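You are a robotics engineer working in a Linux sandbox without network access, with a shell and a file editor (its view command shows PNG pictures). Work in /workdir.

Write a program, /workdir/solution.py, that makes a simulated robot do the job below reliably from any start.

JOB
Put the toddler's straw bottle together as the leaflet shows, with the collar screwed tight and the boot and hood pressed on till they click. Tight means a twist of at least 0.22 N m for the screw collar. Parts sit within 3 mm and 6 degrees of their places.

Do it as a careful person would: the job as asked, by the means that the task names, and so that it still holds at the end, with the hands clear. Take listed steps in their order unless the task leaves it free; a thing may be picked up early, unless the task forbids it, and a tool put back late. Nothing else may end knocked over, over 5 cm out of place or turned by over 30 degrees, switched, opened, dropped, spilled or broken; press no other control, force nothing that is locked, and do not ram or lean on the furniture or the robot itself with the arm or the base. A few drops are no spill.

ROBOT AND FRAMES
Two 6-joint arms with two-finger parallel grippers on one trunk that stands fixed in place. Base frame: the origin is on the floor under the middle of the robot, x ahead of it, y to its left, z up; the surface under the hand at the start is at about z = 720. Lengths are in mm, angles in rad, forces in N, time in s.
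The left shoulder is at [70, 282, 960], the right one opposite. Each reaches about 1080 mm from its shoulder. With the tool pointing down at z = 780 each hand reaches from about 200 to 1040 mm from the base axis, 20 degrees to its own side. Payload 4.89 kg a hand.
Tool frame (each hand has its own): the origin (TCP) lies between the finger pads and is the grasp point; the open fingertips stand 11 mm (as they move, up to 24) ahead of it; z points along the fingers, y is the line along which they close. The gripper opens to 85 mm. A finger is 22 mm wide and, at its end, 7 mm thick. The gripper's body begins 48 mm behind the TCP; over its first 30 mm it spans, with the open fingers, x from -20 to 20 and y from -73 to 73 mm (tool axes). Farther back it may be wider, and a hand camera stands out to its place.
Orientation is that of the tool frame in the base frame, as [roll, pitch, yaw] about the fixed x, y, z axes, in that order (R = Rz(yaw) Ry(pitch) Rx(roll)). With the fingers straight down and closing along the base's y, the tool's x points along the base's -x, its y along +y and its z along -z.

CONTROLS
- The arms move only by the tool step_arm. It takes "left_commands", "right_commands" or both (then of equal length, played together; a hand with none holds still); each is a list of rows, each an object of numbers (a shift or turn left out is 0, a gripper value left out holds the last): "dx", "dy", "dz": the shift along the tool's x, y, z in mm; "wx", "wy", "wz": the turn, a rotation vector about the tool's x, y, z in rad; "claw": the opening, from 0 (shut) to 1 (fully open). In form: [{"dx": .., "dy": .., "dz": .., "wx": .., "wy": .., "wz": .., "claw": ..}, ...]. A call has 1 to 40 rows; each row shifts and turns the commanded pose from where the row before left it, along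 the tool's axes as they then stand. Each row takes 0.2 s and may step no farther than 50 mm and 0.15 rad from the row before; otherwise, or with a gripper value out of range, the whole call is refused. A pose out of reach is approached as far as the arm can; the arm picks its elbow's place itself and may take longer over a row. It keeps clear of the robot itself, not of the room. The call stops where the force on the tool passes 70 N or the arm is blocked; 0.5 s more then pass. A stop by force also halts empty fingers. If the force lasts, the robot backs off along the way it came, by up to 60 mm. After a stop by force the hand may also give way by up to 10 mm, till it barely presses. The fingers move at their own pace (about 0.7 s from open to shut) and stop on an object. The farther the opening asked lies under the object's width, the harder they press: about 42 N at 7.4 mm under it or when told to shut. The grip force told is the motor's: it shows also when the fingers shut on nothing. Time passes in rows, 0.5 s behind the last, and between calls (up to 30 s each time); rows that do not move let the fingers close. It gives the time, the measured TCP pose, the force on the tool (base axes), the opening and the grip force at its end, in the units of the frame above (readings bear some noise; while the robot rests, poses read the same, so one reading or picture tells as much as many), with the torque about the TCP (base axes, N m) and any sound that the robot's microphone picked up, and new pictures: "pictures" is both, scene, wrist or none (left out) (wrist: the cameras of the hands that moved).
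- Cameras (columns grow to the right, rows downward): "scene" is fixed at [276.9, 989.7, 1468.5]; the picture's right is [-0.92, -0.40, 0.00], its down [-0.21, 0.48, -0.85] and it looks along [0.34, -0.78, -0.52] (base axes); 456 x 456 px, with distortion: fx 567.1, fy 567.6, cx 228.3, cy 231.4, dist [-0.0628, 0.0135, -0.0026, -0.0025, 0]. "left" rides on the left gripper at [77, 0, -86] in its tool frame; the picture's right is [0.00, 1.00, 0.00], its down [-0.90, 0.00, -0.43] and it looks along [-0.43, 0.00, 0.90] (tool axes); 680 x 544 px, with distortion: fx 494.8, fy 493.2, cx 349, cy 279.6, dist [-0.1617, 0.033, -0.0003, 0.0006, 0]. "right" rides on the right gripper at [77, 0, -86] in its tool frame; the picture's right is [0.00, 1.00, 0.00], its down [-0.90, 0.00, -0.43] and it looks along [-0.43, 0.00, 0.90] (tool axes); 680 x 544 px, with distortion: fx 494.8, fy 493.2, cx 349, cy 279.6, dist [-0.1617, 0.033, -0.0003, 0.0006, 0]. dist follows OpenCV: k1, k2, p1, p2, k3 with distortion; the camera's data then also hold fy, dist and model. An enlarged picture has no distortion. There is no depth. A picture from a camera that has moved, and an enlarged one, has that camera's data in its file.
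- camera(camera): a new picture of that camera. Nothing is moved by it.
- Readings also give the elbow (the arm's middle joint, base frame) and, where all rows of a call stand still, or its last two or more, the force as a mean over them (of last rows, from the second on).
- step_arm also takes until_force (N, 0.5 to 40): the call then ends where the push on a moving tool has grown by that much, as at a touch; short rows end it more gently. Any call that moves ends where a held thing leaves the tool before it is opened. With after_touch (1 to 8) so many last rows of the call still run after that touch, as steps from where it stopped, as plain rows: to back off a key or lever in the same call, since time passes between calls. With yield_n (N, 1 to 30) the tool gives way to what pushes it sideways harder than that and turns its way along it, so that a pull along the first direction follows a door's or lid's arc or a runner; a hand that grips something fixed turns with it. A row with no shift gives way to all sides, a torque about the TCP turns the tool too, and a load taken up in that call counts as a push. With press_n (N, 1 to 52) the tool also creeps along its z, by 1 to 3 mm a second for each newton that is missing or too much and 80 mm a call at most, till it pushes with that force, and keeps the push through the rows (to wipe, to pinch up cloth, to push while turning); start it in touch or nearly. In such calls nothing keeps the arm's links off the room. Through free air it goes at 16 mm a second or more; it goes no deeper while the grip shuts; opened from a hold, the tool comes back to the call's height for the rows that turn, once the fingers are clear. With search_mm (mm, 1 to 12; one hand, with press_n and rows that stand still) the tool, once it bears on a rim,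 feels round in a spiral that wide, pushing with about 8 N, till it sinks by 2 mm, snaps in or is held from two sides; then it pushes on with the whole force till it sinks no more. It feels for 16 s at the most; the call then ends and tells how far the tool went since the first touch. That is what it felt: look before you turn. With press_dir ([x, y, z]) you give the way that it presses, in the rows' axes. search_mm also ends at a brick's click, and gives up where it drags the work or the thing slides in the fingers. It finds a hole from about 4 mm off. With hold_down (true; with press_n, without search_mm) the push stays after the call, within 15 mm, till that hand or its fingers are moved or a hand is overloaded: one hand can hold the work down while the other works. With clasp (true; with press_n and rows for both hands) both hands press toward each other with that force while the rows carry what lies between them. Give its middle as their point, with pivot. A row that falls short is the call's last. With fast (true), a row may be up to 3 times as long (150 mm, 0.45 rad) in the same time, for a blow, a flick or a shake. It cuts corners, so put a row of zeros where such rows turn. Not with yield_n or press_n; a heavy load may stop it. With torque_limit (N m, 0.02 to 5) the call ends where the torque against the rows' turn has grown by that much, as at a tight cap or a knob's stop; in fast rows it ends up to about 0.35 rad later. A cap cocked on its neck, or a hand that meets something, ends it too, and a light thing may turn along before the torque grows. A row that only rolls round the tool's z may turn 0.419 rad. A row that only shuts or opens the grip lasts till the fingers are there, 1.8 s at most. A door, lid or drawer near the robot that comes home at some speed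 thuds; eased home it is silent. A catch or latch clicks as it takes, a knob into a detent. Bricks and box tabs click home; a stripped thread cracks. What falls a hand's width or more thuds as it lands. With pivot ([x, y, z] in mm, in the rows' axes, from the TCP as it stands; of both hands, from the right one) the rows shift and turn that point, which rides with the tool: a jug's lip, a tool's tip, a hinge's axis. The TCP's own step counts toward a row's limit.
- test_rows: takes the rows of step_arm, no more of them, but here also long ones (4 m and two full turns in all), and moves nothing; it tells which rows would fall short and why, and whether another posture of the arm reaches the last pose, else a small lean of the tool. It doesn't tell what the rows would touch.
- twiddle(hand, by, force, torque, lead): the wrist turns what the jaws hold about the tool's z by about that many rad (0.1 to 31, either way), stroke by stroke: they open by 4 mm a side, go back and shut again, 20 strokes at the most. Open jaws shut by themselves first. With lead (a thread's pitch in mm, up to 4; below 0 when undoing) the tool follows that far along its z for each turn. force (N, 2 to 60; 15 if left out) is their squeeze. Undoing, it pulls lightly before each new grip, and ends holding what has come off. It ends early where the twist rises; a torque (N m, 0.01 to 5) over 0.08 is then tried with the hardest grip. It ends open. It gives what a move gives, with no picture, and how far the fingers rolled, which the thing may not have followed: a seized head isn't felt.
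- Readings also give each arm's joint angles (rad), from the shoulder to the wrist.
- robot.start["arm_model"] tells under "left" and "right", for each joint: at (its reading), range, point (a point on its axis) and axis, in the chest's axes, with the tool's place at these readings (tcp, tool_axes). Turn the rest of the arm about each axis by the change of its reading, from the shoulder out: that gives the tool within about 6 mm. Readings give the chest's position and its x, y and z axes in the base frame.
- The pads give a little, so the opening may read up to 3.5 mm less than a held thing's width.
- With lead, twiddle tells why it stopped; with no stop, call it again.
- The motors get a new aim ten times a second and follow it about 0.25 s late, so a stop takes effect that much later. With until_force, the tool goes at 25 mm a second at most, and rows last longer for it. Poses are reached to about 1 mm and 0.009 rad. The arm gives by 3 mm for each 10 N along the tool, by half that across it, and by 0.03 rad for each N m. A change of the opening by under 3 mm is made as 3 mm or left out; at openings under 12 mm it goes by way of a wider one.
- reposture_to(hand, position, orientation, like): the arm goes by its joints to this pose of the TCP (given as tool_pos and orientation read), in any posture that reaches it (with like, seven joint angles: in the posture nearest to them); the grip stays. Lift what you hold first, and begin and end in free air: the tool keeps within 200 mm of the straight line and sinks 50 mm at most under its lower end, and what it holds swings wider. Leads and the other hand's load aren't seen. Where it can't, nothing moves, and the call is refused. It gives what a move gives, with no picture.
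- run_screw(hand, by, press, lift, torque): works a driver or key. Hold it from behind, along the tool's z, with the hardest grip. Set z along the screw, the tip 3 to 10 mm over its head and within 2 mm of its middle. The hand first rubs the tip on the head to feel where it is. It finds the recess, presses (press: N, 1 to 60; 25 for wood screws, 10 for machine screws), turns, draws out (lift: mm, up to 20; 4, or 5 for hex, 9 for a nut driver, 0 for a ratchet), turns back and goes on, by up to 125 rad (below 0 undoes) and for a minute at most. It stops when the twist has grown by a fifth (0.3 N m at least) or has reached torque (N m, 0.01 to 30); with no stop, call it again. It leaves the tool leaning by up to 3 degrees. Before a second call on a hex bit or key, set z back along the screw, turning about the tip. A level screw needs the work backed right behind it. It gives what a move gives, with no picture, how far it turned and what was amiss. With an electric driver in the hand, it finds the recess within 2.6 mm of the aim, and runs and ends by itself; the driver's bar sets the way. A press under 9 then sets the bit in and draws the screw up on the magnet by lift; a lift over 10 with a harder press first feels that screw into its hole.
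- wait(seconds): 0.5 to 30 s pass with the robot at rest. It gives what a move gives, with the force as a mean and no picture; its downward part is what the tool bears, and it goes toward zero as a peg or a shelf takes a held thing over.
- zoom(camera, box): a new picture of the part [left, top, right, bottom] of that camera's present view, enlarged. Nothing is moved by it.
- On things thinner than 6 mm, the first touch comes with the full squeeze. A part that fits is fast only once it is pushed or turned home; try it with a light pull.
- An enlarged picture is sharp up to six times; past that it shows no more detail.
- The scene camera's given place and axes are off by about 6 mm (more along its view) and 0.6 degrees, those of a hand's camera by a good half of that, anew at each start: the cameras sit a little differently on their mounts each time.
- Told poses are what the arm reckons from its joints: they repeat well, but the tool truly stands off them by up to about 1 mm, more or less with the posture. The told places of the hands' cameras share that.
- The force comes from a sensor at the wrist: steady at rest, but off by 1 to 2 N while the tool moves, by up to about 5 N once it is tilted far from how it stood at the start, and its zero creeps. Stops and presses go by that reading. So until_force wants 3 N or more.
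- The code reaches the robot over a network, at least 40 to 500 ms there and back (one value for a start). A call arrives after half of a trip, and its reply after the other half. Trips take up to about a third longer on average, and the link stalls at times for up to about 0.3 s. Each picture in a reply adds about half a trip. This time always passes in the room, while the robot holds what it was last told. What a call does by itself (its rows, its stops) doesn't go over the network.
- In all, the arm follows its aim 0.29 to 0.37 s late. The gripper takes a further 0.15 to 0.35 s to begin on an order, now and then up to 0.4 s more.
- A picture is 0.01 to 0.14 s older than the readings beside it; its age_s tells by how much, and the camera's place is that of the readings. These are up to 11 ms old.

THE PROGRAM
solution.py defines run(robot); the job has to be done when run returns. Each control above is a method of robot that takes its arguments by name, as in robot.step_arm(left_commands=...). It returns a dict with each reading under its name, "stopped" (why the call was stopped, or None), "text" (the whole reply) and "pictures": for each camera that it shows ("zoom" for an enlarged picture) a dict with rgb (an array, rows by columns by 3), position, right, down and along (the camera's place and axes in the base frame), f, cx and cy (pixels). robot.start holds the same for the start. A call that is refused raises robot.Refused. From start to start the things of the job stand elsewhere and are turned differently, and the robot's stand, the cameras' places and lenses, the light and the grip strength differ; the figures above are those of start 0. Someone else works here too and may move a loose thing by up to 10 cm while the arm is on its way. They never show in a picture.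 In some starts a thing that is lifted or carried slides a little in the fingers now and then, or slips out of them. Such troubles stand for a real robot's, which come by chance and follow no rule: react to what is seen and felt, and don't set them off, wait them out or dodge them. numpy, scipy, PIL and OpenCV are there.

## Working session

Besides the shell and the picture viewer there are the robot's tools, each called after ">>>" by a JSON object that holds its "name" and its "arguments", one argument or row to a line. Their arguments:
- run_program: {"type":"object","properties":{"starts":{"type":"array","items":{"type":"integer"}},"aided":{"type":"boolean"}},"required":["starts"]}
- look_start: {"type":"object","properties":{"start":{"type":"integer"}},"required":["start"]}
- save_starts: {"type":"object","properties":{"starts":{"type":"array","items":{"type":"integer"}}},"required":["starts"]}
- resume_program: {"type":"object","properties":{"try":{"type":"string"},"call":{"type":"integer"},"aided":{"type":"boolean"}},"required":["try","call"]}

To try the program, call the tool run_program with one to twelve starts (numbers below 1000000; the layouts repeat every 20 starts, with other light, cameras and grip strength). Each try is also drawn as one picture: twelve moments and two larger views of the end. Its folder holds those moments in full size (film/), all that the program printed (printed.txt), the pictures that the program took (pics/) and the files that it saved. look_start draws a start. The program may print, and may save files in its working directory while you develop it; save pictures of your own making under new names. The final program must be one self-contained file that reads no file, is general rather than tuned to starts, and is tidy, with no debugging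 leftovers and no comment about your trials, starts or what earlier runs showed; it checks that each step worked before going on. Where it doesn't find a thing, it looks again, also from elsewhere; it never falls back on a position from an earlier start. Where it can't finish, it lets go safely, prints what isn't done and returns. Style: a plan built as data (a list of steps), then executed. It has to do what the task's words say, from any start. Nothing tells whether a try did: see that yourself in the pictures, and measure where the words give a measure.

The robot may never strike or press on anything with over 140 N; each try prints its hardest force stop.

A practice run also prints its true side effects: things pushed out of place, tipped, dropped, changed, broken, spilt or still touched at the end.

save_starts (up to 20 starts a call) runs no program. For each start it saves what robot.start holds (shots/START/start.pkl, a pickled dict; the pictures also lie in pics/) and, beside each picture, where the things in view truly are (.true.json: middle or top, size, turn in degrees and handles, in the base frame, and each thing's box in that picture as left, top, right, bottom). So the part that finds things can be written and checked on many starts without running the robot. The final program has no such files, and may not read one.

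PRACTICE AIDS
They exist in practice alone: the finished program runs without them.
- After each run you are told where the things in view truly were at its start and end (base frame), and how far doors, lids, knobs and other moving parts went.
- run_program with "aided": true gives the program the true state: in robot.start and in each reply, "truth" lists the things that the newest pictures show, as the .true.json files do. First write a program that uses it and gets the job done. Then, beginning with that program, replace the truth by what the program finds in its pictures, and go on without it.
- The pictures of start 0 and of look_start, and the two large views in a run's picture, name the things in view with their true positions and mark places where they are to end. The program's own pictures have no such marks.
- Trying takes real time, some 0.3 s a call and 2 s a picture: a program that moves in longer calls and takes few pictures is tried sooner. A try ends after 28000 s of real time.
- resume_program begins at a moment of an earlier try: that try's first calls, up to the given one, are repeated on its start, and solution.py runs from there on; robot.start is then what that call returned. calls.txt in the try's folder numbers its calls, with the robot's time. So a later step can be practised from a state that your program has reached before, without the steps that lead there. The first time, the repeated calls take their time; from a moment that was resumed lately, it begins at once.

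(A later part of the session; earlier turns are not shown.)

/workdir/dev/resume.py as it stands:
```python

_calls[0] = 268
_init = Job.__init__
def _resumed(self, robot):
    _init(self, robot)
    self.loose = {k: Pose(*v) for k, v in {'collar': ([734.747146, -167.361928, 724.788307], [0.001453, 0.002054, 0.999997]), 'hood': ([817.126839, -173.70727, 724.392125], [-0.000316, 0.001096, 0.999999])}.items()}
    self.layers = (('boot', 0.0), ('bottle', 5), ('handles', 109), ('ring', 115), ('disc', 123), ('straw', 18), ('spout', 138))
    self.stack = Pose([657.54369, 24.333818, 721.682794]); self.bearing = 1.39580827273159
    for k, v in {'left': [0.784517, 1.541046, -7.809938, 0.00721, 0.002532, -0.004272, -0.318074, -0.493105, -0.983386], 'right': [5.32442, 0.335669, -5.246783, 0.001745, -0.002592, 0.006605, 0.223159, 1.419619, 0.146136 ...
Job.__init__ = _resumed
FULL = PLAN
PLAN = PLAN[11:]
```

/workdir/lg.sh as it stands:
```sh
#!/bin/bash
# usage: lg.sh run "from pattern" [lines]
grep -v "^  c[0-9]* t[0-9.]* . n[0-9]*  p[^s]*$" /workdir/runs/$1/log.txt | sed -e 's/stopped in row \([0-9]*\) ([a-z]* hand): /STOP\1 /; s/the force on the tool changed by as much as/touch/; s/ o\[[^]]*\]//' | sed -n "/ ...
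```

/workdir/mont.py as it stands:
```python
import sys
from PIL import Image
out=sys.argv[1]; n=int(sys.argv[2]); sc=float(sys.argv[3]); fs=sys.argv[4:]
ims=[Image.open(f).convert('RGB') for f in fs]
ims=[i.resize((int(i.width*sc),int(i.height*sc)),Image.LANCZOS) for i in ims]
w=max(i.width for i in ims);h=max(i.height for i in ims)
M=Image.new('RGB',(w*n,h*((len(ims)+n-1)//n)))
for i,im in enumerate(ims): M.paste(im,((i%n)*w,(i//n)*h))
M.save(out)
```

```bash
cd /workdir && head -c 29000 src/e_job.py
```

```text
# ---------------------------------------------------------------- the job

TABLE = 720.0
PARKING = {"left": (430.0, 380.0, 1060.0), "right": (430.0, -380.0, 1060.0)}
LOOKOUTS = {"left": (770.0, 220.0), "right": (780.0, -160.0)}
FURTHER_LOOKOUTS = ((680, 30), (800, 30), (560, 180), (560, -180), (720, 400), (720, -380), (430, 0))
GAUGING_VIEWS = ((380, 0, 0), (290, 1.3, 0), (220, 0, 0), (290, -1.3, 0), (290, 0, -0.35), (260, 0, 0.45))
HANDLES_BEARING = math.radians(84)  # give or take 0.42, this lets the left hand hold the bottle under the handles
YAWS = (0.0, 0.5, -0.5, 1.0, -1.0, 1.5, -1.5)
UPRIGHT = (0.003, 0.003)
TIGHT = 0.36
ATTEMPTS = 6
WIGGLE = [{"dx": 0.9 * math.cos(k * math.pi / 4), "dy": 0.9 * math.sin(k * math.pi / 4)} for k in (*range(8), *range(4, 12))]


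class Job:
    """What is known of the table, and the skills that the plan is made of."""

    def __init__(self, robot):
        self.hands = {side: Hand(robot, side) for side in PARKING}
        self.loose = {}
        self.layers = (("boot", 0.0),)
        self.stack = None
        self.bearing = HANDLES_BEARING
        self.blocked = 0

    # ---- getting about

    def obstacles(self, skip=None):
        """Upright cylinders (x, y, radius, top) round everything known to stand on the table."""
        things = [(name, pose) for name, pose in self.loose.items() if name != skip]
        if self.stack is not None and skip != "stack":
            things += [(name, self.stack.raised(z)) for name, z in self.layers]
        return np.array([(*pose.at(alone(name).height * s)[:2], max(alone(name).radius, PARTS[name].hang[1]),
                          max(pose.foot[2] + alone(name).radius * math.sin(pose.tilt), pose.at(alone(name).height)[2]))
                         for name, pose in things for s in (0, 0.5, 1)] + [(0, 0, 0, TABLE)])

    def clearance(self, place, axes, opening, skip=None):
        balls, things = hand_balls(opening), self.obstacles(skip)
        centres = place + balls[:, :3] @ axes.T
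        beside = np.linalg.norm(centres[:, None, :2] - things[:, :2], axis=-1) - things[:, 2]
        above = centres[:, 2:] - things[:, 3]
        return (np.hypot(beside.clip(0), above.clip(0)) - balls[:, 3:]).min()

    def travel(self, hand, place, axes):
        """Go to a pose: up, across above everything on the table, and down."""
        if not hand.reaches(place, axes):
            raise Retry(f"the {hand.side} hand does not reach its place")
        below = 40.0
        if hand.load:
            below = max(below, hand.load.pose.foot[2] + PARTS[hand.load.name].hang[0] + 5)
        legs = [(place, axes)]
        if np.linalg.norm((place - hand.aim)[:2]) > 12 or np.linalg.norm(turn_vector(hand.axes.T @ axes)) > 0.1:
            level = max(self.obstacles()[:, 3].max(), TABLE + 150) + below + 20
            corners = ((hand.aim, hand.axes), (place, axes))
            legs = [hand.drawn_in(np.r_[p[:2], level], a) for p, a in corners if p[2] < level - 1] + legs
        for leg in legs:
            if hand.move(*leg):
                raise Retry(f"the {hand.side} hand was stopped on its way")
        if np.linalg.norm(hand.aim - place) > 10:
            raise Retry(f"the {hand.side} hand fell short of its place")

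    def park(self, hand):
        if np.linalg.norm(hand.aim - PARKING[hand.side]) > 5:
            self.travel(hand, np.array(PARKING[hand.side]), fingers_down())

    def use(self, side):
        """The hand of a side, with the other one out of its way."""
        for hand in self.hands.values():
            if hand.side != side:
                self.park(hand)
        return self.hands[side]

    def viewpoint(self, hand, point, distance, yaw=0.0, lean=0.0):
        """A tool pose that points the camera at a point, as nearly as asked as there is room and reach for."""
        for tip in np.arange(0.0, 0.9, 0.05):
            swing = turn(tip * np.cross(UP, hand.homeward(point)))
            for farther in range(0, 200, 15):
                place, axes = (swing @ a for a in eye_pose(distance + farther, yaw, lean))
                if self.clearance(point + place, axes, hand.opening) > 15:
                    break
            if hand.reaches(point + place, axes):
                break
        return point + place, axes

    def look_at(self, hand, point, distance, yaw=0.0, lean=0.0):
        self.travel(hand, *self.viewpoint(hand, point, distance, yaw, lean))

    # ---- finding things

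    def spot(self, hand, view, shape, rests):
        """A shape's pose if a wide picture shows it and an enlarged one bears that out."""
        for rest in rests:
            for guess in sightings(view, shape, TABLE + rest, hand.hidden(view))[:3]:
                found = hand.measure(shape, guess.pose, [6, 6, 2, 0.03, 0.03], 5.0)
                if found.sure:
                    return found.pose
        return None

    def search(self, hand, shape, rests, near=None):
        """Look for a shape from one lookout after another, first where it was last seen."""
        points = [LOOKOUTS[hand.side], *LOOKOUTS.values(), *FURTHER_LOOKOUTS]
        views = ([(near.foot[:2], 0.0)] if near else []) + [(p, 0.0) for p in dict.fromkeys(points)]
        for point, yaw in views + [(p, 0.9) for p in LOOKOUTS.values()]:
            self.look_at(hand, np.r_[point, TABLE], 450, yaw, -0.3)
            pose = self.spot(hand, hand.wide(), shape, rests)
            if pose is not None:
                return pose
        raise Stuck(f"the {shape.layers[-1][0]} is nowhere to be seen")

    def find_stack(self, hand):
        self.stack = Pose(self.search(hand, shape_of(self.layers), PARTS["boot"].rests, self.stack).foot)

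    def survey(self, step):
        """Note where the parts on a hand's side stand."""
        hand = self.use(step.side)
        self.look_at(hand, np.r_[LOOKOUTS[step.side], TABLE], 450, 0.0, -0.3)
        view = hand.wide()
        for name in step.parts:
            pose = self.spot(hand, view, standing(name), PARTS[name].rests[:1])
            if pose is not None:
                self.loose[name] = pose

    def gauge_camera(self, step):
        """Measure how a hand's camera sits on its mount, with the boot as the target."""
        hand = self.use(step.side)
        self.find_stack(hand)
        shape, views = alone("boot"), []
        middle = self.stack.at(shape.height / 2)
        for distance, yaw, lean in GAUGING_VIEWS:
            self.look_at(hand, middle, distance, yaw, lean)
            views.append(hand.zoom(middle, shape.radius + 16))
        mount, pose, misfit = solve_mount(shape, self.stack, views)
        if misfit > 2.5:
            raise Retry("the pictures of the boot do not agree")
        hand.mount, self.stack = mount, pose

    def locate(self, hand, name):
        """Bring the hand over a loose part and measure its pose from there."""
        shape = standing(name)
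        hand.claw(2 * shape.radius + 20)
        for _ in range(3):
            if name not in self.loose:
                self.loose[name] = self.search(hand, shape, PARTS[name].rests)
            pose = self.loose[name]
            self.look_at(hand, pose.at(shape.height), 180)
            found = hand.measure(shape, pose, [8, 8, 2, 0.01, 0.01], 10.0)
            if found.sure:
                self.loose[name] = found.pose
                return found.pose
            self.loose[name] = self.search(hand, shape, PARTS[name].rests, self.loose.pop(name))
        raise Retry(f"the {name} cannot be measured")

    # ---- taking and fitting a part

    def grip(self, hand, name, pose, yaws, skip):
        """Shut the fingers on an upright part, at the first of some yaws that has room; returns that yaw."""
        tip, width, squeeze = PARTS[name].grip
        by_wall = name == "ring"
        opening = width + (9.5 if by_wall else 12.0)
        grips = []
        for yaw in yaws:
            for lean in (0.0, 0.15, 0.3):
                axes = fingers_down(yaw, lean)
                place = pose.at(tip + 11 * math.sin(lean)) - tip_reach(width) * axes[:, 2] + by_wall * 22.0 * axes[:, 1]
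                if hand.reaches(place + 60 * UP, axes):
                    grips.append((min(self.clearance(place, axes, opening, skip), 20.0) - lean, yaw, place, axes))
                    break
        if not grips:
            raise Retry(f"the {name} is out of reach")
        grips.sort(key=lambda grip: -grip[0])
        grips = [grip for grip in grips if grip[0] > min(grips[0][0], 10.0) - 1]
        _, yaw, place, axes = grips[self.blocked % len(grips)]
        hand.claw(opening)
        clear = np.r_[place[:2], pose.at(alone(name).height)[2] + tip_reach(opening) + 12]
        self.travel(hand, clear + 15 * UP, axes)
        if hand.move(place + 4 * by_wall * UP, step=8, until_force=5):
            self.blocked += 1
            raise Retry(f"the fingers met something on their way to the {name}")
        if by_wall:
            hand.move(place - 2.5 * UP, step=1, until_force=3)
        hand.claw(width - squeeze)
        if abs(hand.opening - width) > 3.2:
            raise Retry(f"the fingers did not shut on the {name}")
        hand.load = Load(name, pose.seen_from(*hand.measured()), hand.opening, yaw)
        return yaw

    def take(self, hand, name):
        """Find a loose part, grip it and lift it off its tray."""
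        pose = self.locate(hand, name)
        if name == "handles":
            bearing = nearest_turn(handles_bearing(hand.zoom(pose.foot, 50), pose), self.bearing, math.pi)
            self.grip(hand, name, pose, (bearing, bearing - math.pi), name)
            hand.load.yaw += self.bearing - bearing
        else:
            self.grip(hand, name, pose, (-1.57, 1.57, -1.0, 1.0, 0.0) if name == "ring" else YAWS, name)
        hand.lift(6, step=2)
        hand.lift(max(30.0, PARTS[name].hang[0] + 10, 45.0 * (name == "straw")), step=15)
        hand.check_load()

    def carry_pose(self, hand, height, yaw):
        """The tool pose that has its load upright on the stack's axis, with its foot at a height."""
        axes = fingers_down(yaw)
        axes = align(axes @ hand.load.pose.axis, UP) @ axes
        return self.stack.at(height) - axes @ hand.load.pose.foot, axes

    def sight_stack(self, hand, step, yaw):
        """Carry the load over the stack and measure where the stack's top is."""
        guide = shape_of(self.layers, (step.guide,))
        for _ in range(3):
            place, axes = self.carry_pose(hand, step.entry + max(50.0, PARTS[hand.load.name].hang[0] + 15), yaw)
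            self.travel(hand, place - 25 * axes[:, 0], axes)
            found = hand.measure(guide, self.stack, [5, 5, 1, *UPRIGHT], 6.0, depth=35)
            if found.holds:
                self.stack = Pose(found.pose.at(step.entry) - step.entry * UP)
                return
            self.find_stack(hand)
        raise Retry("the top of the stack cannot be measured")

    def insert(self, hand, step, yaw):
        """Lower the load into its place on the stack till it bears there."""
        name = hand.load.name
        guide = shape_of(self.layers, (step.guide,))
        bearing = step.entry if step.dropped_in else PARTS[name].seat + PARTS[name].proud
        self.sight_stack(hand, step, yaw)
        place, axes = self.carry_pose(hand, 0, yaw)
        hand.move(np.r_[place[:2], hand.aim[2]], axes)
        for _ in range(6):
            if hand.move(*self.carry_pose(hand, step.entry + 10, yaw), step=10, until_force=4):
                hand.lift(20)
            held = hand.check_load()
            found = hand.measure(guide, self.stack, [1, 1, 0.1, 0.001, 0.001], depth=35)
            if not found.holds:
                self.sight_stack(hand, step, yaw)
                continue
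            error = found.pose.at(step.entry + 2) - held.foot
            if held.tilt > 0.03 or np.linalg.norm(error[:2]) > 3:
                continue
            zero = hand.measured()[0][2] - (held.foot[2] - self.stack.foot[2]) + bearing
            hand.move(hand.aim + error, step=4, until_force=4)
            touched = hand.lift(bearing - step.entry - 7, step=2 if step.entry - bearing < 50 else 4, until_force=3.5)
            for rows in ([{"dz": 0.0}] * 12, WIGGLE) if step.push else ():
                if touched and 2.2 < hand.measured()[0][2] - zero < step.entry - bearing + 1:
                    hand.play(rows, press_n=step.push)
            proud = hand.measured()[0][2] - zero
            if touched and -4 < proud < 2.2:
                return
            hand.lift(step.entry + 10 - bearing - proud, step=8)
        raise Retry(f"the {name} does not go into its place")

    def inspect(self, hand, step, seat):
        """Look from above at a part that was let go on the stack; returns how far it stands over its place."""
        name = step.parts[0]
        height = alone(name).height
        top = max(shape_of(self.layers).height, seat + height)
        hand.move(self.stack.at(top + 70), step=15)
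        hand.claw(72)
        view = hand.zoom([self.stack.at(max(seat, seat + height - 35)), self.stack.at(seat + height + 15)],
                         alone(name).radius + 9)
        tries = []
        for over in (0, 6, 12, 18):
            shape = shape_of(self.layers + ((name, seat + over),), (name,))
            tries.append((fit([view], shape, self.stack, [2, 2, 3, 0.04, 0.04], 3.0, hand.hidden(view)), over))
            if tries[-1][0].score > 0.88:
                break
        found, over = max(tries, key=lambda t: t[0].score)
        if not found.sure:
            raise Retry(f"the {name} does not show in its place")
        self.loose[name] = found.pose.raised(seat + over)
        error = self.loose[name].at(height) - self.stack.at(seat + height)
        if np.linalg.norm(error[:2]) > 2.5 or found.pose.tilt > 0.08:
            raise Retry(f"the {name} sits askew")
        return error[2]

    def ease_down(self, hand, name):
        """Push a ring that hangs on the neck's thread down with the tips of both fingers."""
        hand.claw(45)
        tips = self.stack.at(PARTS[name].seat + alone(name).height + tip_reach(45))
        hand.move(tips + 24 * UP, step=15)
        hand.move(tips - UP, step=2, until_force=8)
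        hand.lift(45, step=15)

    def press_till_click(self, hand, name):
        for force in (15, 25, 35, 42, 50):
            hand.play([{"dz": 0.0}] * 8, press_n=force)
            if "snap" in hand.sounds:
                return
        raise Retry(f"the {name} did not click")

    def add(self, step, click=False):
        """Take a part, bring it into its place, let it go there and count it to the stack."""
        hand, name = self.use(step.side), step.parts[0]
        if hand.load is None:
            self.take(hand, name)
        hand.sounds = ""
        self.insert(hand, step, hand.load.yaw)
        if click:
            self.press_till_click(hand, name)
        seat = PARTS[name].seat + (0.0 if click else PARTS[name].proud)
        hand.release(7.5 if step.dropped_in else 12.0)
        hand.lift(45, step=15)
        over = self.inspect(hand, step, seat)
        if over > 2.2 and step.dropped_in:
            self.ease_down(hand, name)
            over = self.inspect(hand, step, seat)
        if abs(over) > 2.2:
            raise Retry(f"the {name} is not down in its place")
        del self.loose[name]
        self.layers += ((name, seat),)

    def add_with_click(self, step):
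        self.add(step, click=True)

    def count_home(self, name):
        self.layers = self.layers[:-1] + ((name, PARTS[name].seat),)

    def read_print(self, hand):
        """Work out from the bottle's print which way the handles are to point."""
        bottle = self.stack.raised(PARTS["bottle"].seat)
        self.look_at(hand, bottle.at(65), 330, 0.0, 0.5)
        bearing = print_bearing(hand.zoom(bottle.at(65), 35), bottle)
        self.bearing = HANDLES_BEARING if bearing is None else nearest_turn(bearing, HANDLES_BEARING, math.pi / 2)

    def work_place(self):
        """The free place nearest to the stack over which both hands have reach to spare."""
        def suits(foot):
            return all(hand.reaches(foot + [25, 0, 365], fingers_down()) for hand in self.hands.values())

        if suits(self.stack.foot):
            return self.stack.foot
        others = self.obstacles(skip="stack")
        places = self.stack.foot + np.mgrid[-250:100:10, -200:200:10, 0:1].reshape(3, -1).T
        room = (np.linalg.norm(places[:, None, :2] - others[:, :2], axis=-1) - others[:, 2]).min(1)
        cost = np.linalg.norm(places - self.stack.foot, axis=1) + 10 * (105 - room).clip(0)
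        return next(place for place in places[np.argsort(cost)] if suits(place))

    def set_bottle_right(self, step):
        """Move and turn the bottle, if the hands could not work on it as it stands."""
        hand = self.use(step.side)
        self.stack = Pose(self.measure_stack(hand, ("bottle",)).at(120) - 120 * UP)
        self.read_print(hand)
        place, turn_by = self.work_place(), HANDLES_BEARING - self.bearing
        if np.linalg.norm(place - self.stack.foot) < 15 and abs(turn_by) < 0.42:
            return
        yaw = self.grip(hand, "bottle", self.stack.raised(PARTS["bottle"].seat), YAWS, "stack")
        hand.lift(18, step=6)
        shift = (place - self.stack.foot) * [1, 1, 0]
        self.stack = Pose(place)
        if hand.move(hand.aim + shift, fingers_down(yaw + turn_by), step=12, until_force=5):
            raise Retry("the bottle met something on its way")
        hand.lift(-30, step=2, until_force=3.5)
        hand.release()
        hand.lift(45, step=15)
        self.set_bottle_right(step)

    def measure_stack(self, hand, shown):
        """Look at the stack from above and measure the pose of some of its parts."""
        shape = shape_of(self.layers, shown)
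        hand.claw(72)
        for _ in range(2):
            self.travel(hand, self.stack.at(shape.height + 70), fingers_down())
            found = hand.measure(shape, self.stack, [4, 4, 3, 0.02, 0.02], 6.0, depth=45)
            if found.holds:
                return found.pose
            self.find_stack(hand)
        raise Retry("the stack cannot be measured")

    def hold_bottle(self, step):
        """Grip the bottle from the side, with the fingers under its handles."""
        hand = self.use(step.side)
        self.measure_stack(hand, ("collar",))
        ring = self.stack.raised(PARTS["handles"].seat)
        self.bearing = nearest_turn(handles_bearing(hand.zoom(ring.foot, 50), ring), HANDLES_BEARING, math.pi)
        axes = fingers_down(self.bearing - math.pi / 2, math.radians(63))
        back = -70 * unit(axes[:, 2] * [1, 1, 0]) - 8 * axes[:, 2]
        hand.claw(63)
        self.travel(hand, self.stack.at(182) + back, axes)
        if hand.move(self.stack.at(82) + back, step=20, until_force=5):
            raise Retry("the holding hand met something on its way down")
        found = hand.measure(shape_of(self.layers, ("boot", "bottle")), self.stack, [1, 1, 0.5, 0.002, 0.002], 3.0)
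        if found.score < 0.42:
            raise Retry("the bottle does not show ahead of the holding hand")
        self.stack = Pose(found.pose.at(82) - 82 * UP)
        hand.way_out = hand.aim
        if hand.move(self.stack.at(82) - 8 * axes[:, 2], step=10, until_force=4):
            raise Retry("the holding hand met something at the bottle")
        hand.claw(40)
        if abs(hand.opening - 54) > 3:
            raise Retry("the holding hand did not shut on the bottle")

    def let_bottle_go(self, step):
        self.withdraw(self.use(step.side))

    def screw_tight(self, step):
        """Turn the collar down stroke by stroke and tighten it by the twist that the wrist feels."""
        hand, name = self.hands[step.side], step.parts[0]
        part, shape = PARTS[name], shape_of(self.layers, (name,))
        tip, width, _ = part.grip
        pose = self.stack
        height = self.layers[-1][1]
        for _ in range(10):
            hand.claw(width + 10)
            self.travel(hand, pose.at(height + tip + tip_reach(width) + 3), fingers_down(1.5))
            found = hand.measure(shape, pose, [2, 2, 3, 0.01, 0.01], 3.0)
            if not found.sure:
                raise Retry("the collar does not show between the fingers")
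            pose = found.pose
            hand.move(pose.at(height + tip + tip_reach(width)))
            hand.play([{}] * 3)
            zero = hand.read("moment")[2]
            hand.claw(width - 22)
            stopped = hand.play([{"wz": 0.125}] * 24, press_n=5, torque_limit=0.1)
            pose = pose.raised(-4 * (1.5 - hand.yaw) / (2 * math.pi))
            if stopped and self.tighten(hand, zero):
                hand.release()
                hand.lift(45, step=15)
                return self.count_home(name)
        raise Retry("the collar does not come tight")

    def tighten(self, hand, zero):
        twists = []
        for _ in range(25):
            hand.play([{"wz": 0.025}, {}, {}])
            twists.append(hand.read("moment")[2] - zero)
            if len(twists) > 1 and min(twists[-2:]) > TIGHT:
                return True
        return False

    def press_on(self, step):
        """Press the top part home with the shut fingers."""
        hand, name = self.use(step.side), step.parts[0]
        top = self.measure_stack(hand, (name,)).at(shape_of(self.layers).height) + tip_reach(0) * UP
        hand.claw(0)
        hand.move(top + 8 * UP, fingers_down())
        hand.sounds = ""
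        if not hand.move(top - 6 * UP, step=2, until_force=4):
            raise Retry(f"the fingers missed the {name}")
        self.press_till_click(hand, name)
        hand.lift(30, step=6)
        self.count_home(name)

    def withdraw(self, hand):
        """Take a hand out of the work: back from the bottle's side, and up."""
        if hand.load is None and hand.read("gripper_force") > 3:
            hand.release(9.0)
        if hand.way_out is not None:
            hand.move(hand.way_out, step=15)
            hand.way_out = None
        hand.lift(min(60.0, 1060 - hand.aim[2]), step=15)

    def clear_away(self):
        for hand in self.hands.values():
            self.park(hand)

    def carry_out(self, step):
        for self.attempt in range(ATTEMPTS):
            try:
                if self.attempt:
                    self.withdraw(self.hands[step.side])
                return step.skill(self, step)
            except Retry as trouble:
                print(f"{step.title}: {trouble}")
        raise Stuck("too many attempts failed")
```

```bash
cd /workdir && tail -c +29001 src/e_job.py; cat src/f_plan.py; cat dev/debug.py; cat mkresume.py
```

```text
# ---------------------------------------------------------------- the plan

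@dataclass(frozen=True)
class Step:
    title: str
    skill: object
    side: str
    parts: tuple = ()
    guide: str = ""  # the part of the stack by which the hand aims
    entry: float = 0.0  # height over the boot's foot at which the part's foot meets the stack
    push: float = 8.0  # force that helps it over an edge that it catches on
    dropped_in: bool = False  # the fingers have no room to bring it all the way down


PLAN = (
    Step("gauge the right camera", Job.gauge_camera, "right"),
    Step("find the lid's parts", Job.survey, "right", ("disc", "straw", "spout", "collar", "hood")),
    Step("gauge the left camera", Job.gauge_camera, "left"),
    Step("find the body's parts", Job.survey, "left", ("bottle", "handles", "ring")),
    Step("press the bottle into the boot", Job.add_with_click, "left", ("bottle",), "boot", 26),
    Step("set the bottle right for both hands", Job.set_bottle_right, "left"),
    Step("put the handles on", Job.add, "left", ("handles",), "bottle", 135),
    Step("put the neck ring on", Job.add, "left", ("ring",), "bottle", 135, 0, dropped_in=True),
    Step("put the disc in", Job.add, "right", ("disc",), "bottle", 135),
    Step("put the straw in", Job.add, "right", ("straw",), "disc", 148, 0),
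    Step("put the spout on", Job.add, "right", ("spout",), "disc", 160),
    Step("put the collar on", Job.add, "right", ("collar",), "spout", 180),
    Step("hold the bottle", Job.hold_bottle, "left"),
    Step("screw the collar tight", Job.screw_tight, "right", ("collar",)),
    Step("let the bottle go", Job.let_bottle_go, "left"),
    Step("put the hood on", Job.add, "right", ("hood",), "collar", 180),
    Step("press the hood till it clicks", Job.press_on, "right", ("hood",)),
)


def run(robot):
    job, todo = Job(robot), list(PLAN)
    try:
        while todo:
            job.carry_out(todo[0])
            todo.pop(0)
        print("The bottle is put together.")
    except (Stuck, robot.Refused) as trouble:
        print(f"Stopped: {trouble}. Not done: {'; '.join(step.title for step in todo)}.")
        return
    job.clear_away()


# ================================================================ development only
import pickle, time
np.set_printoptions(suppress=True, linewidth=200, precision=2)
_n = [0]
_log = open('log.txt', 'w')
def log(*a):
    _log.write(' '.join(str(x) for x in a) + '\n'); _log.flush()
_calls = [0]
def snap(tag, view, items=()):
    im = view.rgb.copy()
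    for shape, pose, hidden in items:
        for u in outline(view, shape, pose, hidden)[1]:
            cv2.circle(im, (int(round(u[0]*16)), int(round(u[1]*16))), 11, (255, 0, 255), -1, cv2.LINE_AA, 4)
    cv2.putText(im, f'{_n[0]} {tag}', (5, 20), 0, .6, (255, 255, 255), 2)
    cv2.imwrite(f'dbg_{_n[0]:03d}_{tag}.jpg', im[:, :, ::-1], [1, 80]); _n[0] += 1
    return _n[0] - 1
class _Robot:
    def __init__(self, robot): self._r = robot; self.start = robot.start; self.Refused = robot.Refused
    def __getattr__(self, name):
        def call(**kw):
            r = getattr(self._r, name)(**kw); _calls[0] += 1
            if name == 'step_arm':
                side = 'left' if 'left_commands' in kw else 'right'; rows = kw[side + '_commands']
                opt = {k: v for k, v in kw.items() if 'commands' not in k}
                log(f"  c{_calls[0]} t{r['time_s']} {side[0]} n{len(rows)} {opt or ''} p{r[side+'_tool_pos']} o{np.array(r[side+'_orientation'])} F{r[side+'_ft_force']} Mz{r[side+'_moment'][2]} w{r[side+'_gripper_width']} {(r['stopped'] or '')[:75]} {r.get('heard', '')}")
            return r
        return call
_fit = fit
import sys
def fit(views, shape, pose, slack, search=0.0, hidden=None):
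    f = _fit(views, shape, pose, slack, search, hidden); caller = sys._getframe(1).f_code.co_name
    if caller in ('measure', 'inspect'):
        name = '+'.join(shape.shown)[:20]
        k = snap('see_' + name, views[0], [(shape, f.pose, hidden)]); top = max(p[:, 1].max() for p in shape.shown.values())
        log(f'  #{k} c{_calls[0]} {caller[:4]} {name} {f.pose.foot} dtop {f.pose.at(top) - pose.at(top)} ax {f.pose.axis[:2] * 1000} sup {f.support:.2f} fill {f.fill:.2f}')
    return f
_zoom = Hand.zoom
def _z(self, points, margin):
    self._view = _zoom(self, points, margin); return self._view
Hand.zoom = _z
_check = Hand.check_load
def _c(self):
    name = self.load.name
    try:
        p = _check(self)
    except Retry:
        snap('lost_' + name, self._view); raise
    k = snap('held_' + name, self._view, [(alone(name), p, fingers_hide(self._view, self.opening))])
    f = fit([self._view], alone(name), p, [1, 1, 1, .01, .01], 0, fingers_hide(self._view, self.opening))
    log(f'  #{k} c{_calls[0]} held {name} {p.foot} ax {p.axis[:2] * 1000} in tool {self.load.pose.foot} {self.load.pose.axis[:2] * 1000} sup {f.support:.2f} fill {f.fill:.2f}')
    return p
Hand.check_load = _c
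_solve = solve_mount
def solve_mount(shape, pose, views):
    r = _solve(shape, pose, views); log('  mount', r[0][:3], r[0][3:6] * 1000, r[0][6:], r[1].foot, r[2]); return r
_hb, _pb = handles_bearing, print_bearing
def handles_bearing(view, pose, *a):
    snap('bearing', view); r = _hb(view, pose, *a); log('  handles bearing', math.degrees(r)); return r
def print_bearing(view, pose):
    snap('print', view); r = _pb(view, pose); log('  print bearing', r and math.degrees(r)); return r
_carry = Job.carry_out
def _co(self, step):
    log(f'== {step.title} (call {_calls[0]})'); self._step = step
    state = dict(loose={k: (p.foot, p.axis) for k, p in self.loose.items()}, layers=self.layers, stack=None if self.stack is None else self.stack.foot,
                 bearing=self.bearing, mounts={s: h.mount for s, h in self.hands.items()}, call=_calls[0], index=globals().get("FULL", PLAN).index(step))
    pickle.dump(state, open(f'state_{_calls[0]:04d}.pkl', 'wb'))
    return _carry(self, step)
Job.carry_out = _co
_print = print
def print(*a):
    log('!!', *a); _print(f'c{_calls[0]}', *a)
_run = run
def run(robot):
    t = time.process_time(); _run(_Robot(robot)); log('cpu', time.process_time() - t)
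import sys, pickle, numpy as np
run, call = sys.argv[1], int(sys.argv[2])
s = pickle.load(open(f'/workdir/runs/{run}/state_{call:04d}.pkl', 'rb'))
L = lambda a: None if a is None else [round(float(x), 6) for x in a]
idx = int(sys.argv[3]) if len(sys.argv) > 3 else s['index']
out = f'''
_calls[0] = {call}
_init = Job.__init__
def _resumed(self, robot):
    _init(self, robot)
    self.loose = {{k: Pose(*v) for k, v in {({k: (L(f), L(a)) for k, (f, a) in s['loose'].items()})}.items()}}
    self.layers = {s['layers']}
    self.stack = Pose({L(s['stack'])}); self.bearing = {float(s['bearing'])}
    for k, v in {({k: L(v) for k, v in s['mounts'].items()})}.items(): self.hands[k].mount = np.array(v)
Job.__init__ = _resumed
FULL = PLAN
PLAN = PLAN[{idx}:]
'''
open('/workdir/dev/resume.py', 'w').write(out); print(s['layers'], idx)
```

```bash
cd /workdir && ls runs | tail -12 && ./lg.sh 024_start12 "== put the straw" 130
```

```text
022_start7
022_start8
022_start9
023_start6
023_start7
023_start9
024_start11
024_start12
024_start13
024_start14
024_start15
024_start16
== put the straw in (call 187)
  #37 c190 meas straw [ 779.68 -156.28  724.32] dtop [0.07 0.1  0.55] ax [7.02 0.66] sup 0.98 fill 0.83
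  c193 t277.2 r n5 {'until_force': 5} p[781.3, -156.0, 879.3] F[-0.3, -0.3, 0.6] Mz0.01 w23.6  
  #38 c197 held straw [ 780.26 -156.53  776.37] ax [-1.81  2.22] in tool [  0.09  -1.18 154.6 ] [2.24 9.21] sup 1.00 fill 0.73
  #39 c200 meas disc [596.95  78.69 720.23] dtop [-0.   -0.48 -0.59] ax [-0.06  0.09] sup 0.95 fill 1.00
  c202 t290.7 r n5 {'until_force': 4} p[598.0, 78.5, 1034.3] F[0.2, -0.5, 0.8] Mz0.01 w12.0  
  #40 c204 held straw [611.02  79.1  881.67] ax [-107.88   -4.86] in tool [-13.9   -0.76 152.67] [113.02   5.34] sup 0.91 fill 0.47
  #41 c205 meas disc [597.04  78.83 720.24] dtop [0.1  0.13 0.01] ax [-0.01  0.01] sup 0.94 fill 0.93
  c206 t293.2 r n1 {'until_force': 4} p[600.0, 78.2, 1031.4] F[-0.7, -0.8, 0.3] Mz-0.01 w12.0  
  #42 c208 held straw [590.37  78.16 877.81] ax [48.29 -0.71] in tool [ -8.17  -1.01 153.61] [66.53  8.05] sup 0.94 fill 0.51
  #43 c209 meas disc [597.05  78.65 720.24] dtop [ 0.1  -0.05  0.01] ax [-0.   -0.01] sup 0.97 fill 0.92
  c210 t295.8 r n1 {'until_force': 4} p[598.6, 78.1, 1032.0] F[0.0, -0.3, 0.6] Mz0.0 w12.0  
  #44 c211 held straw [595.21  79.09 877.85] ax [10.53 -5.92] in tool [ -7.13  -0.94 153.88] [57.67  7.21] sup 0.93 fill 0.45
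  #45 c212 meas disc [597.17  78.77 720.24] dtop [0.22 0.07 0.02] ax [-0.02 -0.  ] sup 0.93 fill 0.97
  c213 t297.9 r n2 {'until_force': 4} p[600.7, 77.5, 1024.5] F[-0.8, -0.4, 0.7] Mz0.01 w12.0  
  c214 t299.1 r n35 {'until_force': 3.5} p[600.8, 77.5, 1023.3] F[-0.1, -0.6, 0.8] Mz0.02 w12.0 STOP3 touch  
  c216 t301.4 r n1 {'until_force': 4} p[599.0, 78.8, 1032.1] F[0.0, -0.1, 0.1] Mz0.01 w12.0  
  #46 c218 held straw [596.29  79.11 876.79] ax [15.54 -0.86] in tool [ -6.71  -0.97 155.24] [45.83  7.43] sup 0.91 fill 0.46
  #47 c219 meas disc [596.91  78.93 720.24] dtop [-0.04  0.23  0.01] ax [-0.02  0.01] sup 0.95 fill 0.97
  c220 t304.1 r n2 {'until_force': 4} p[599.2, 78.8, 1024.8] F[-0.1, -0.4, 0.3] Mz0.01 w12.0  
  c221 t305.3 r n35 {'until_force': 3.5} p[599.2, 78.8, 1023.1] F[0.1, -0.5, 0.7] Mz0.0 w12.0 STOP3 touch  
  c223 t307.6 r n1 {'until_force': 4} p[597.5, 78.7, 1033.9] F[-0.1, -0.2, 0.5] Mz0.0 w12.0  
  #48 c225 held straw [593.83  78.9  878.33] ax [25.15 -1.8 ] in tool [ -4.05  -1.07 155.8 ] [23.9  8.1] sup 0.93 fill 0.46
  #49 c226 meas disc [596.54  78.71 720.23] dtop [-0.4   0.01  0.01] ax [-0.    0.01] sup 0.94 fill 0.97
  c227 t310.5 r n3 {'until_force': 4} p[600.0, 78.1, 1025.9] F[-0.6, -0.3, 0.6] Mz0.01 w12.0  
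  c228 t311.8 r n35 {'until_force': 3.5} p[600.3, 78.5, 1023.2] F[-0.4, 0.1, 1.6] Mz0.01 w12.0 STOP3 touch  
  c230 t314.0 r n1 {'until_force': 4} p[596.4, 78.0, 1034.4] F[-0.1, -0.5, 0.1] Mz0.0 w12.0  
  #50 c231 held straw [596.59  79.03 878.44] ax [ 4.31 -4.6 ] in tool [ -3.77  -1.11 155.97] [20.12  8.4 ] sup 0.93 fill 0.46
  #51 c232 meas disc [596.59  78.66 720.23] dtop [-0.34 -0.04  0.  ] ax [0.02 0.06] sup 0.96 fill 0.99
  c233 t316.2 r n3 {'until_force': 4} p[596.7, 78.2, 1026.1] F[-0.5, -0.2, 0.9] Mz0.02 w12.0  
  c234 t317.5 r n35 {'until_force': 3.5} p[596.6, 78.2, 1023.1] F[-0.1, 0.0, 1.7] Mz0.01 w12.0 STOP3 touch  
!! put the straw in: the straw does not go into its place
  #52 c238 meas disc [596.18  78.36 720.06] dtop [-0.68 -0.16 -0.17] ax [0.55 1.17] sup 0.98 fill 1.00
  c240 t324.9 r n4 {'until_force': 4} p[595.8, 77.4, 1034.2] F[0.4, -0.4, 0.6] Mz0.01 w12.0  
  #53 c241 held straw [592.52  77.72 878.74] ax [26.1  -3.06] in tool [ -0.59  -1.28 155.72] [-1.31  9.79] sup 0.99 fill 0.44
  #54 c242 meas disc [596.57  78.44 720.07] dtop [ 0.31 -0.09  0.01] ax [-0.02  0.06] sup 0.95 fill 0.99
  c243 t326.7 r n1 {'until_force': 4} p[595.3, 77.4, 1034.1] F[-0.4, -0.3, 0.7] Mz0.01 w12.0  
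  #55 c245 held straw [607.47  78.98 880.39] ax [-87.84  -9.22] in tool [-11.89  -0.93 153.74] [87.76  7.  ] sup 0.91 fill 0.50
  #56 c246 meas disc [596.72  78.88 720.07] dtop [0.46 0.36 0.01] ax [0.01 0.09] sup 0.94 fill 0.95
  c247 t329.2 r n1 {'until_force': 4} p[597.3, 77.3, 1033.0] F[-0.4, 0.0, 0.1] Mz0.0 w12.0  
  #57 c248 held straw [592.    77.51 879.09] ax [21.    0.54] in tool [ -7.77  -1.28 153.46] [64.22 10.46] sup 0.89 fill 0.52
  #58 c249 meas disc [596.51  78.44 720.06] dtop [ 0.26 -0.09  0.  ] ax [0.01 0.06] sup 0.96 fill 0.93
  c250 t331.0 r n1 {'until_force': 4} p[598.5, 77.8, 1031.9] F[-0.2, -0.1, 0.5] Mz0.01 w12.0  
  #59 c251 held straw [594.87  78.69 878.25] ax [11.53 -5.5 ] in tool [ -6.3   -1.05 153.56] [51.92  8.1 ] sup 0.96 fill 0.50
  #60 c252 meas disc [596.36  78.83 720.06] dtop [0.1  0.31 0.01] ax [-0.01  0.07] sup 0.95 fill 0.95
  c253 t333.2 r n3 {'until_force': 4} p[600.1, 77.9, 1023.7] F[0.2, 0.1, 0.5] Mz0.0 w12.0  
  c254 t334.4 r n35 {'until_force': 3.5} p[600.1, 77.8, 1022.8] F[0.1, 0.0, 1.1] Mz0.01 w12.0 STOP2 touch  
  c256 t336.7 r n1 {'until_force': 4} p[597.6, 78.2, 1031.8] F[0.6, -0.6, 0.2] Mz-0.01 w12.0  
  #61 c257 held straw [593.82  79.13 877.09] ax [21.65 -6.37] in tool [ -3.9   -1.02 154.59] [28.32  7.83] sup 0.94 fill 0.48
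  #62 c258 meas disc [596.45  78.63 720.06] dtop [0.19 0.1  0.01] ax [-0.    0.05] sup 0.95 fill 0.97
  c259 t338.7 r n2 {'until_force': 4} p[600.5, 77.3, 1024.4] F[0.2, 0.4, 0.4] Mz0.02 w12.0  
  c260 t339.9 r n35 {'until_force': 3.5} p[600.5, 77.4, 1023.1] F[0.5, 0.0, 1.6] Mz0.03 w12.0 STOP3 touch  
  c262 t342.2 r n1 {'until_force': 4} p[597.3, 78.5, 1032.6] F[0.4, -0.8, 0.3] Mz0.0 w12.0  
  #63 c263 held straw [593.77  78.66 877.07] ax [25.15 -0.76] in tool [ -1.46  -1.23 155.44] [5.51 9.45] sup 0.95 fill 0.47
  #64 c264 meas disc [596.62  78.76 720.06] dtop [0.36 0.23 0.01] ax [-0.01  0.02] sup 0.94 fill 0.98
  c265 t344.2 r n2 {'until_force': 4} p[599.4, 77.9, 1025.4] F[0.8, 0.1, 0.5] Mz0.02 w12.0  
  c266 t345.5 r n35 {'until_force': 3.5} p[599.5, 78.1, 1022.9] F[0.1, -0.5, 1.2] Mz0.02 w12.0 STOP3 touch  
!! put the straw in: the straw does not go into its place
  #65 c270 meas disc [596.3   78.53 719.99] dtop [ 0.13  0.17 -0.06] ax [0.62 1.19] sup 0.98 fill 1.00
  c272 t352.9 r n4 {'until_force': 4} p[595.7, 78.5, 1033.7] F[0.5, -0.3, 0.9] Mz-0.01 w12.0  
  #66 c273 held straw [593.47  79.27 878.19] ax [20.21 -3.52] in tool [  1.03  -1.23 155.64] [-13.8    9.49] sup 0.96 fill 0.44
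  #67 c274 meas disc [596.59  78.59 720.01] dtop [ 0.2  -0.11  0.01] ax [-0.02  0.1 ] sup 0.97 fill 0.99
  c275 t354.7 r n1 {'until_force': 4} p[595.3, 78.6, 1033.8] F[0.2, -0.3, 0.8] Mz0.01 w12.0  
  #68 c277 held straw [608.71  78.88 880.52] ax [-98.27  -2.84] in tool [-11.52  -0.89 153.33] [85.63  6.45] sup 0.86 fill 0.50
  #69 c278 meas disc [596.58  78.42 720.  ] dtop [ 0.19 -0.28  0.01] ax [0.02 0.06] sup 0.94 fill 0.94
  c279 t357.2 r n1 {'until_force': 4} p[597.1, 78.9, 1032.2] F[0.1, -0.7, 0.5] Mz-0.01 w12.0  
  #70 c280 held straw [586.69  79.56 878.57] ax [62.57 -3.07] in tool [ -2.86  -1.09 153.72] [25.86  8.23] sup 0.97 fill 0.51
  #71 c281 meas disc [596.38  78.74 720.  ] dtop [-0.01  0.04  0.  ] ax [0.   0.08] sup 0.97 fill 0.91
  c282 t359.0 r n1 {'until_force': 4} p[597.0, 78.5, 1031.7] F[0.7, 0.0, 0.5] Mz0.02 w12.0  
  #72 c283 held straw [593.57  79.58 876.93] ax [27.23 -4.7 ] in tool [ -0.41  -1.04 155.09] [-0.4   7.98] sup 0.96 fill 0.48
  #73 c284 meas disc [596.55  78.73 720.  ] dtop [0.16 0.03 0.01] ax [-0.02  0.07] sup 0.94 fill 0.98
  c285 t361.7 r n1 {'until_force': 4} p[595.8, 78.4, 1033.2] F[0.1, 0.1, 0.4] Mz0.02 w12.0  
  #74 c286 held straw [592.57  79.71 878.33] ax [29.24 -7.26] in tool [  3.24  -1.11 155.44] [-28.65   8.47] sup 0.98 fill 0.45
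  #75 c287 meas disc [596.81  78.68 720.02] dtop [ 0.41 -0.02  0.02] ax [-0.04  0.07] sup 0.98 fill 0.99
  c288 t364.4 r n1 {'until_force': 4} p[595.6, 78.3, 1033.2] F[0.4, 0.4, 0.3] Mz0.01 w12.0  
  #76 c289 held straw [597.12  79.19 878.16] ax [-3.68 -4.88] in tool [  3.2   -1.04 155.29] [-27.79   7.99] sup 0.98 fill 0.45
  #77 c290 meas disc [596.5   78.64 720.01] dtop [ 0.11 -0.06  0.01] ax [-0.01  0.09] sup 0.99 fill 0.98
  c291 t366.6 r n3 {'until_force': 4} p[594.4, 78.1, 1025.5] F[0.8, -0.1, 1.2] Mz0.02 w12.0  
  c292 t374.6 r n35 {'until_force': 3.5} p[595.6, 79.6, 893.2] F[0.0, -0.3, 1.8] Mz0.01 w12.0 STOP35 touch 
  #78 c297 insp straw [595.76  79.55 720.35] dtop [-0.24  1.14  0.35] ax [2.43 1.87] sup 1.00 fill 0.76
== put the spout on (call 297)
  #79 c301 meas spout [ 620.72 -164.58  724.11] dtop [ 0.89 -0.09  0.73] ax [2.73 0.55] sup 0.94 fill 1.00
  c304 t392.1 r n8 {'until_force': 5} p[621.3, -163.6, 753.6] F[0.3, 0.0, 1.0] Mz0.02 w36.5  
  #80 c308 held spout [ 621.09 -163.77  759.69] ax [15.48 -2.69] in tool [-0.09  0.04 29.74] [-13.26   2.16] sup 0.98 fill 0.99
  #81 c311 meas disc [596.52  79.44 720.6 ] dtop [0.15 0.71 0.61] ax [ 0.1 -0.1] sup 0.95 fill 0.98
  c313 t405.0 r n4 {'until_force': 4} p[596.6, 79.6, 920.5] F[0.6, -0.2, 1.3] Mz0.02 w23.6  
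  #82 c314 held spout [597.31  79.64 891.12] ax [ 0.41 -2.19] in tool [-0.04 -0.03 29.73] [-12.65   3.74] sup 0.98 fill 0.99
  #83 c315 meas disc [596.78  79.41 720.61] dtop [ 0.25 -0.01  0.01] ax [0.01 0.01] sup 0.98 fill 0.97
  c316 t407.2 r n3 {'until_force': 4} p[596.3, 79.1, 912.7] F[0.4, 0.5, 0.7] Mz0.01 w23.6  
  c317 t410.9 r n15 {'until_force': 3.5} p[596.4, 79.9, 887.6] F[-0.1, -0.1, 1.4] Mz0.03 w23.6 STOP15 touch 
  #84 c322 insp spout [596.16  79.67 720.22] dtop [-0.09  0.34 -0.38] ax [1.59 0.46] sup 0.98 fill 0.99
== put the collar on (call 322)
  #85 c326 meas collar [696.19 -70.42 724.62] dtop [ 0.57 -0.29  0.76] ax [ 0.95 -0.85] sup 0.90 fill 0.98
  c329 t427.8 r n7 {'until_force': 5} p[695.6, -70.0, 752.7] F[0.5, 0.3, 1.0] Mz0.02 w64.4  
  #86 c333 held collar [696.19 -69.79 760.74] ax [0.44 0.48] in tool [-0.38 -0.06 27.93] [-2.69  3.99] sup 0.91 fill 0.98
  #87 c336 meas spout [595.15  79.53 721.87] dtop [-0.9   0.29  1.26] ax [2.7  0.99] sup 0.96 fill 0.98
  c338 t440.5 r n4 {'until_force': 4} p[594.6, 79.7, 940.3] F[0.8, 0.7, 0.7] Mz0.02 w52.1  
  #88 c339 held collar [595.01  80.26 912.43] ax [-1.28 -8.62] in tool [-0.41 -0.03 27.88] [0.04 2.79] sup 0.91 fill 0.96
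  #89 c340 meas spout [595.76  79.99 721.86] dtop [ 0.12  0.27 -0.01] ax [-0.02 -0.01] sup 0.99 fill 0.99
  c341 t442.8 r n3 {'until_force': 4} p[595.6, 79.1, 930.9] F[0.5, 0.2, 0.5] Mz0.01 w52.1  
  c342 t446.9 r n16 {'until_force': 3.5} p[595.9, 80.3, 876.0] F[0.7, 0.1, 1.5] Mz0.0 w52.1 STOP16 touch 
  #90 c347 insp collar [596.6   80.95 720.84] dtop [ 1.26  1.35 -1.03] ax [1.85 0.7 ] sup 0.96 fill 0.25
  #91 c347 insp collar [598.53  83.06 718.03] dtop [-1.36  1.02 -3.9 ] ax [-25.76 -14.1 ] sup 0.75 fill 0.15
  #92 c347 insp collar [594.16  77.66 719.04] dtop [-2.12  2.92 -2.9 ] ax [-3.75 29.03] sup 0.58 fill 0.22
  #93 c347 insp collar [592.75  82.82 720.18] dtop [-3.53  0.61 -1.7 ] ax [ -3.62 -14.12] sup 0.53 fill 0.22
!! put the collar on: the collar does not show in its place
  #94 c352 meas collar [707.65 -59.44 726.17] dtop [11.49 10.94  1.55] ax [ 1.8  -2.08] sup 0.29 fill 0.00
  #95 c356 meas collar [581.67 152.22 723.87] dtop [ 5.11 -2.14 -0.13] ax [-14.38 -12.03] sup 0.50 fill 0.63
  #96 c357 meas collar [580.66 153.31 719.83] dtop [ 4.82 -3.25 -0.16] ax [-12.23  -8.53] sup 0.53 fill 0.64
  #97 c360 meas collar [559.38 156.07 724.06] dtop [1.58 0.63 0.05] ax [2.43 3.33] sup 0.72 fill 0.44
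  #98 c365 meas collar [588.59 104.34 722.96] dtop [-2.11 -0.4  -1.07] ax [-15.89  30.39] sup 0.49 fill 0.58
  #99 c366 meas collar [590.36 104.85 717.48] dtop [-0.85  0.67 -2.51] ax [ 4.23 11.43] sup 0.47 fill 0.52
  #100 c369 meas collar [559.92 123.81 724.38] dtop [-1.92  0.25  0.38] ax [-0.29 -5.86] sup 0.59 fill 0.71
  #101 c370 meas collar [559.08 125.28 720.38] dtop [-0.64  3.51  0.38] ax [ 7.85 -6.45] sup 0.61 fill 0.73
  #102 c381 meas collar [703.08 118.71 724.36] dtop [ 0.47 -2.51  0.36] ax [-8.52  9.71] sup 0.56 fill 0.45
  #103 c382 meas collar [705.45 120.66 720.41] dtop [2.98 2.39 0.41] ax [  8.53 -12.06] sup 0.63 fill 0.45
  #104 c385 meas collar [579.41  83.23 725.86] dtop [0.09 0.59 1.86] ax [ 8.72 -8.88] sup 0.68 fill 0.52
  #105 c388 meas collar [589.8   84.13 726.34] dtop [10.36  0.97  0.48] ax [ 7.92 -6.5 ] sup 0.39 fill 0.00
  #106 c394 meas collar [558.1 159.  719.6] dtop [ 2.28  0.31 -0.4 ] ax [ 6.78 -0.4 ] sup 0.68 fill 0.46
  #107 c399 meas collar [588.49 105.04 723.59] dtop [-2.82 -0.56 -0.42] ax [-12.91  26.06] sup 0.51 fill 0.58
  #108 c400 meas collar [587.88 105.74 719.17] dtop [-3.35 -1.38 -0.83] ax [-4.97  3.63] sup 0.54 fill 0.53
  #109 c403 meas collar [559.7  124.92 723.7 ] dtop [-2.95  0.87 -0.3 ] ax [ -2.62 -19.02] sup 0.59 fill 0.72
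  #110 c404 meas collar [557.44 122.47 719.81] dtop [-4.29 -2.71 -0.19] ax [  6.8  -11.32] sup 0.56 fill 0.70
  #111 c415 meas collar [673.99 117.42 724.38] dtop [0.18 2.74 0.38] ax [18.23  0.11] sup 0.50 fill 0.67
  #112 c416 meas collar [676.92 118.71 720.48] dtop [0.28 3.07 0.47] ax [20.68 16.38] sup 0.52 fill 0.66
  #113 c419 meas collar [579.91  83.09 725.11] dtop [-0.21 -0.24  1.1 ] ax [ 6.74 -1.37] sup 0.62 fill 0.48
  #114 c420 meas collar [579.61  83.58 721.79] dtop [-0.61 -2.28  1.79] ax [  3.55 -13.23] sup 0.67 fill 0.49
  #115 c423 meas collar [1072.25  -22.81  723.67] dtop [-2.05 -0.12 -0.33] ax [  4.95 -12.05] sup 0.50 fill 0.27
  #116 c424 meas collar [1077.72  -20.54  719.87] dtop [ 0.37  0.41 -0.14] ax [  3.45 -15.69] sup 0.61 fill 0.22
!! Stopped: the collar is nowhere to be seen. Not done: put the collar on; hold the bottle; screw the collar tight; let the bottle go; put the hood on; press the hood till it clicks.
```

View /workdir/start0/pics/000_scene.png

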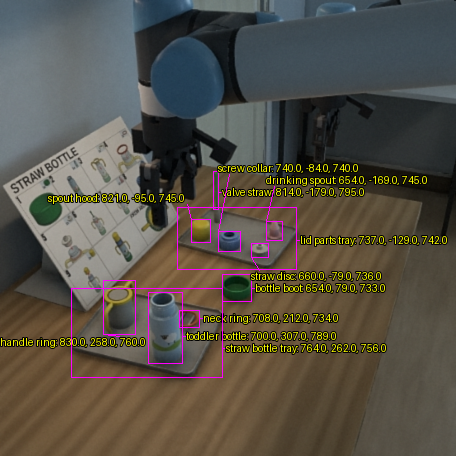

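```bash
cd /workdir && R=runs/024_start12; python mont.py /tmp/m.png 3 0.75 $R/dbg_038* $R/dbg_040* $R/dbg_042* $R/dbg_050* $R/dbg_076* $R/dbg_090*
```

```text
(no output)
```

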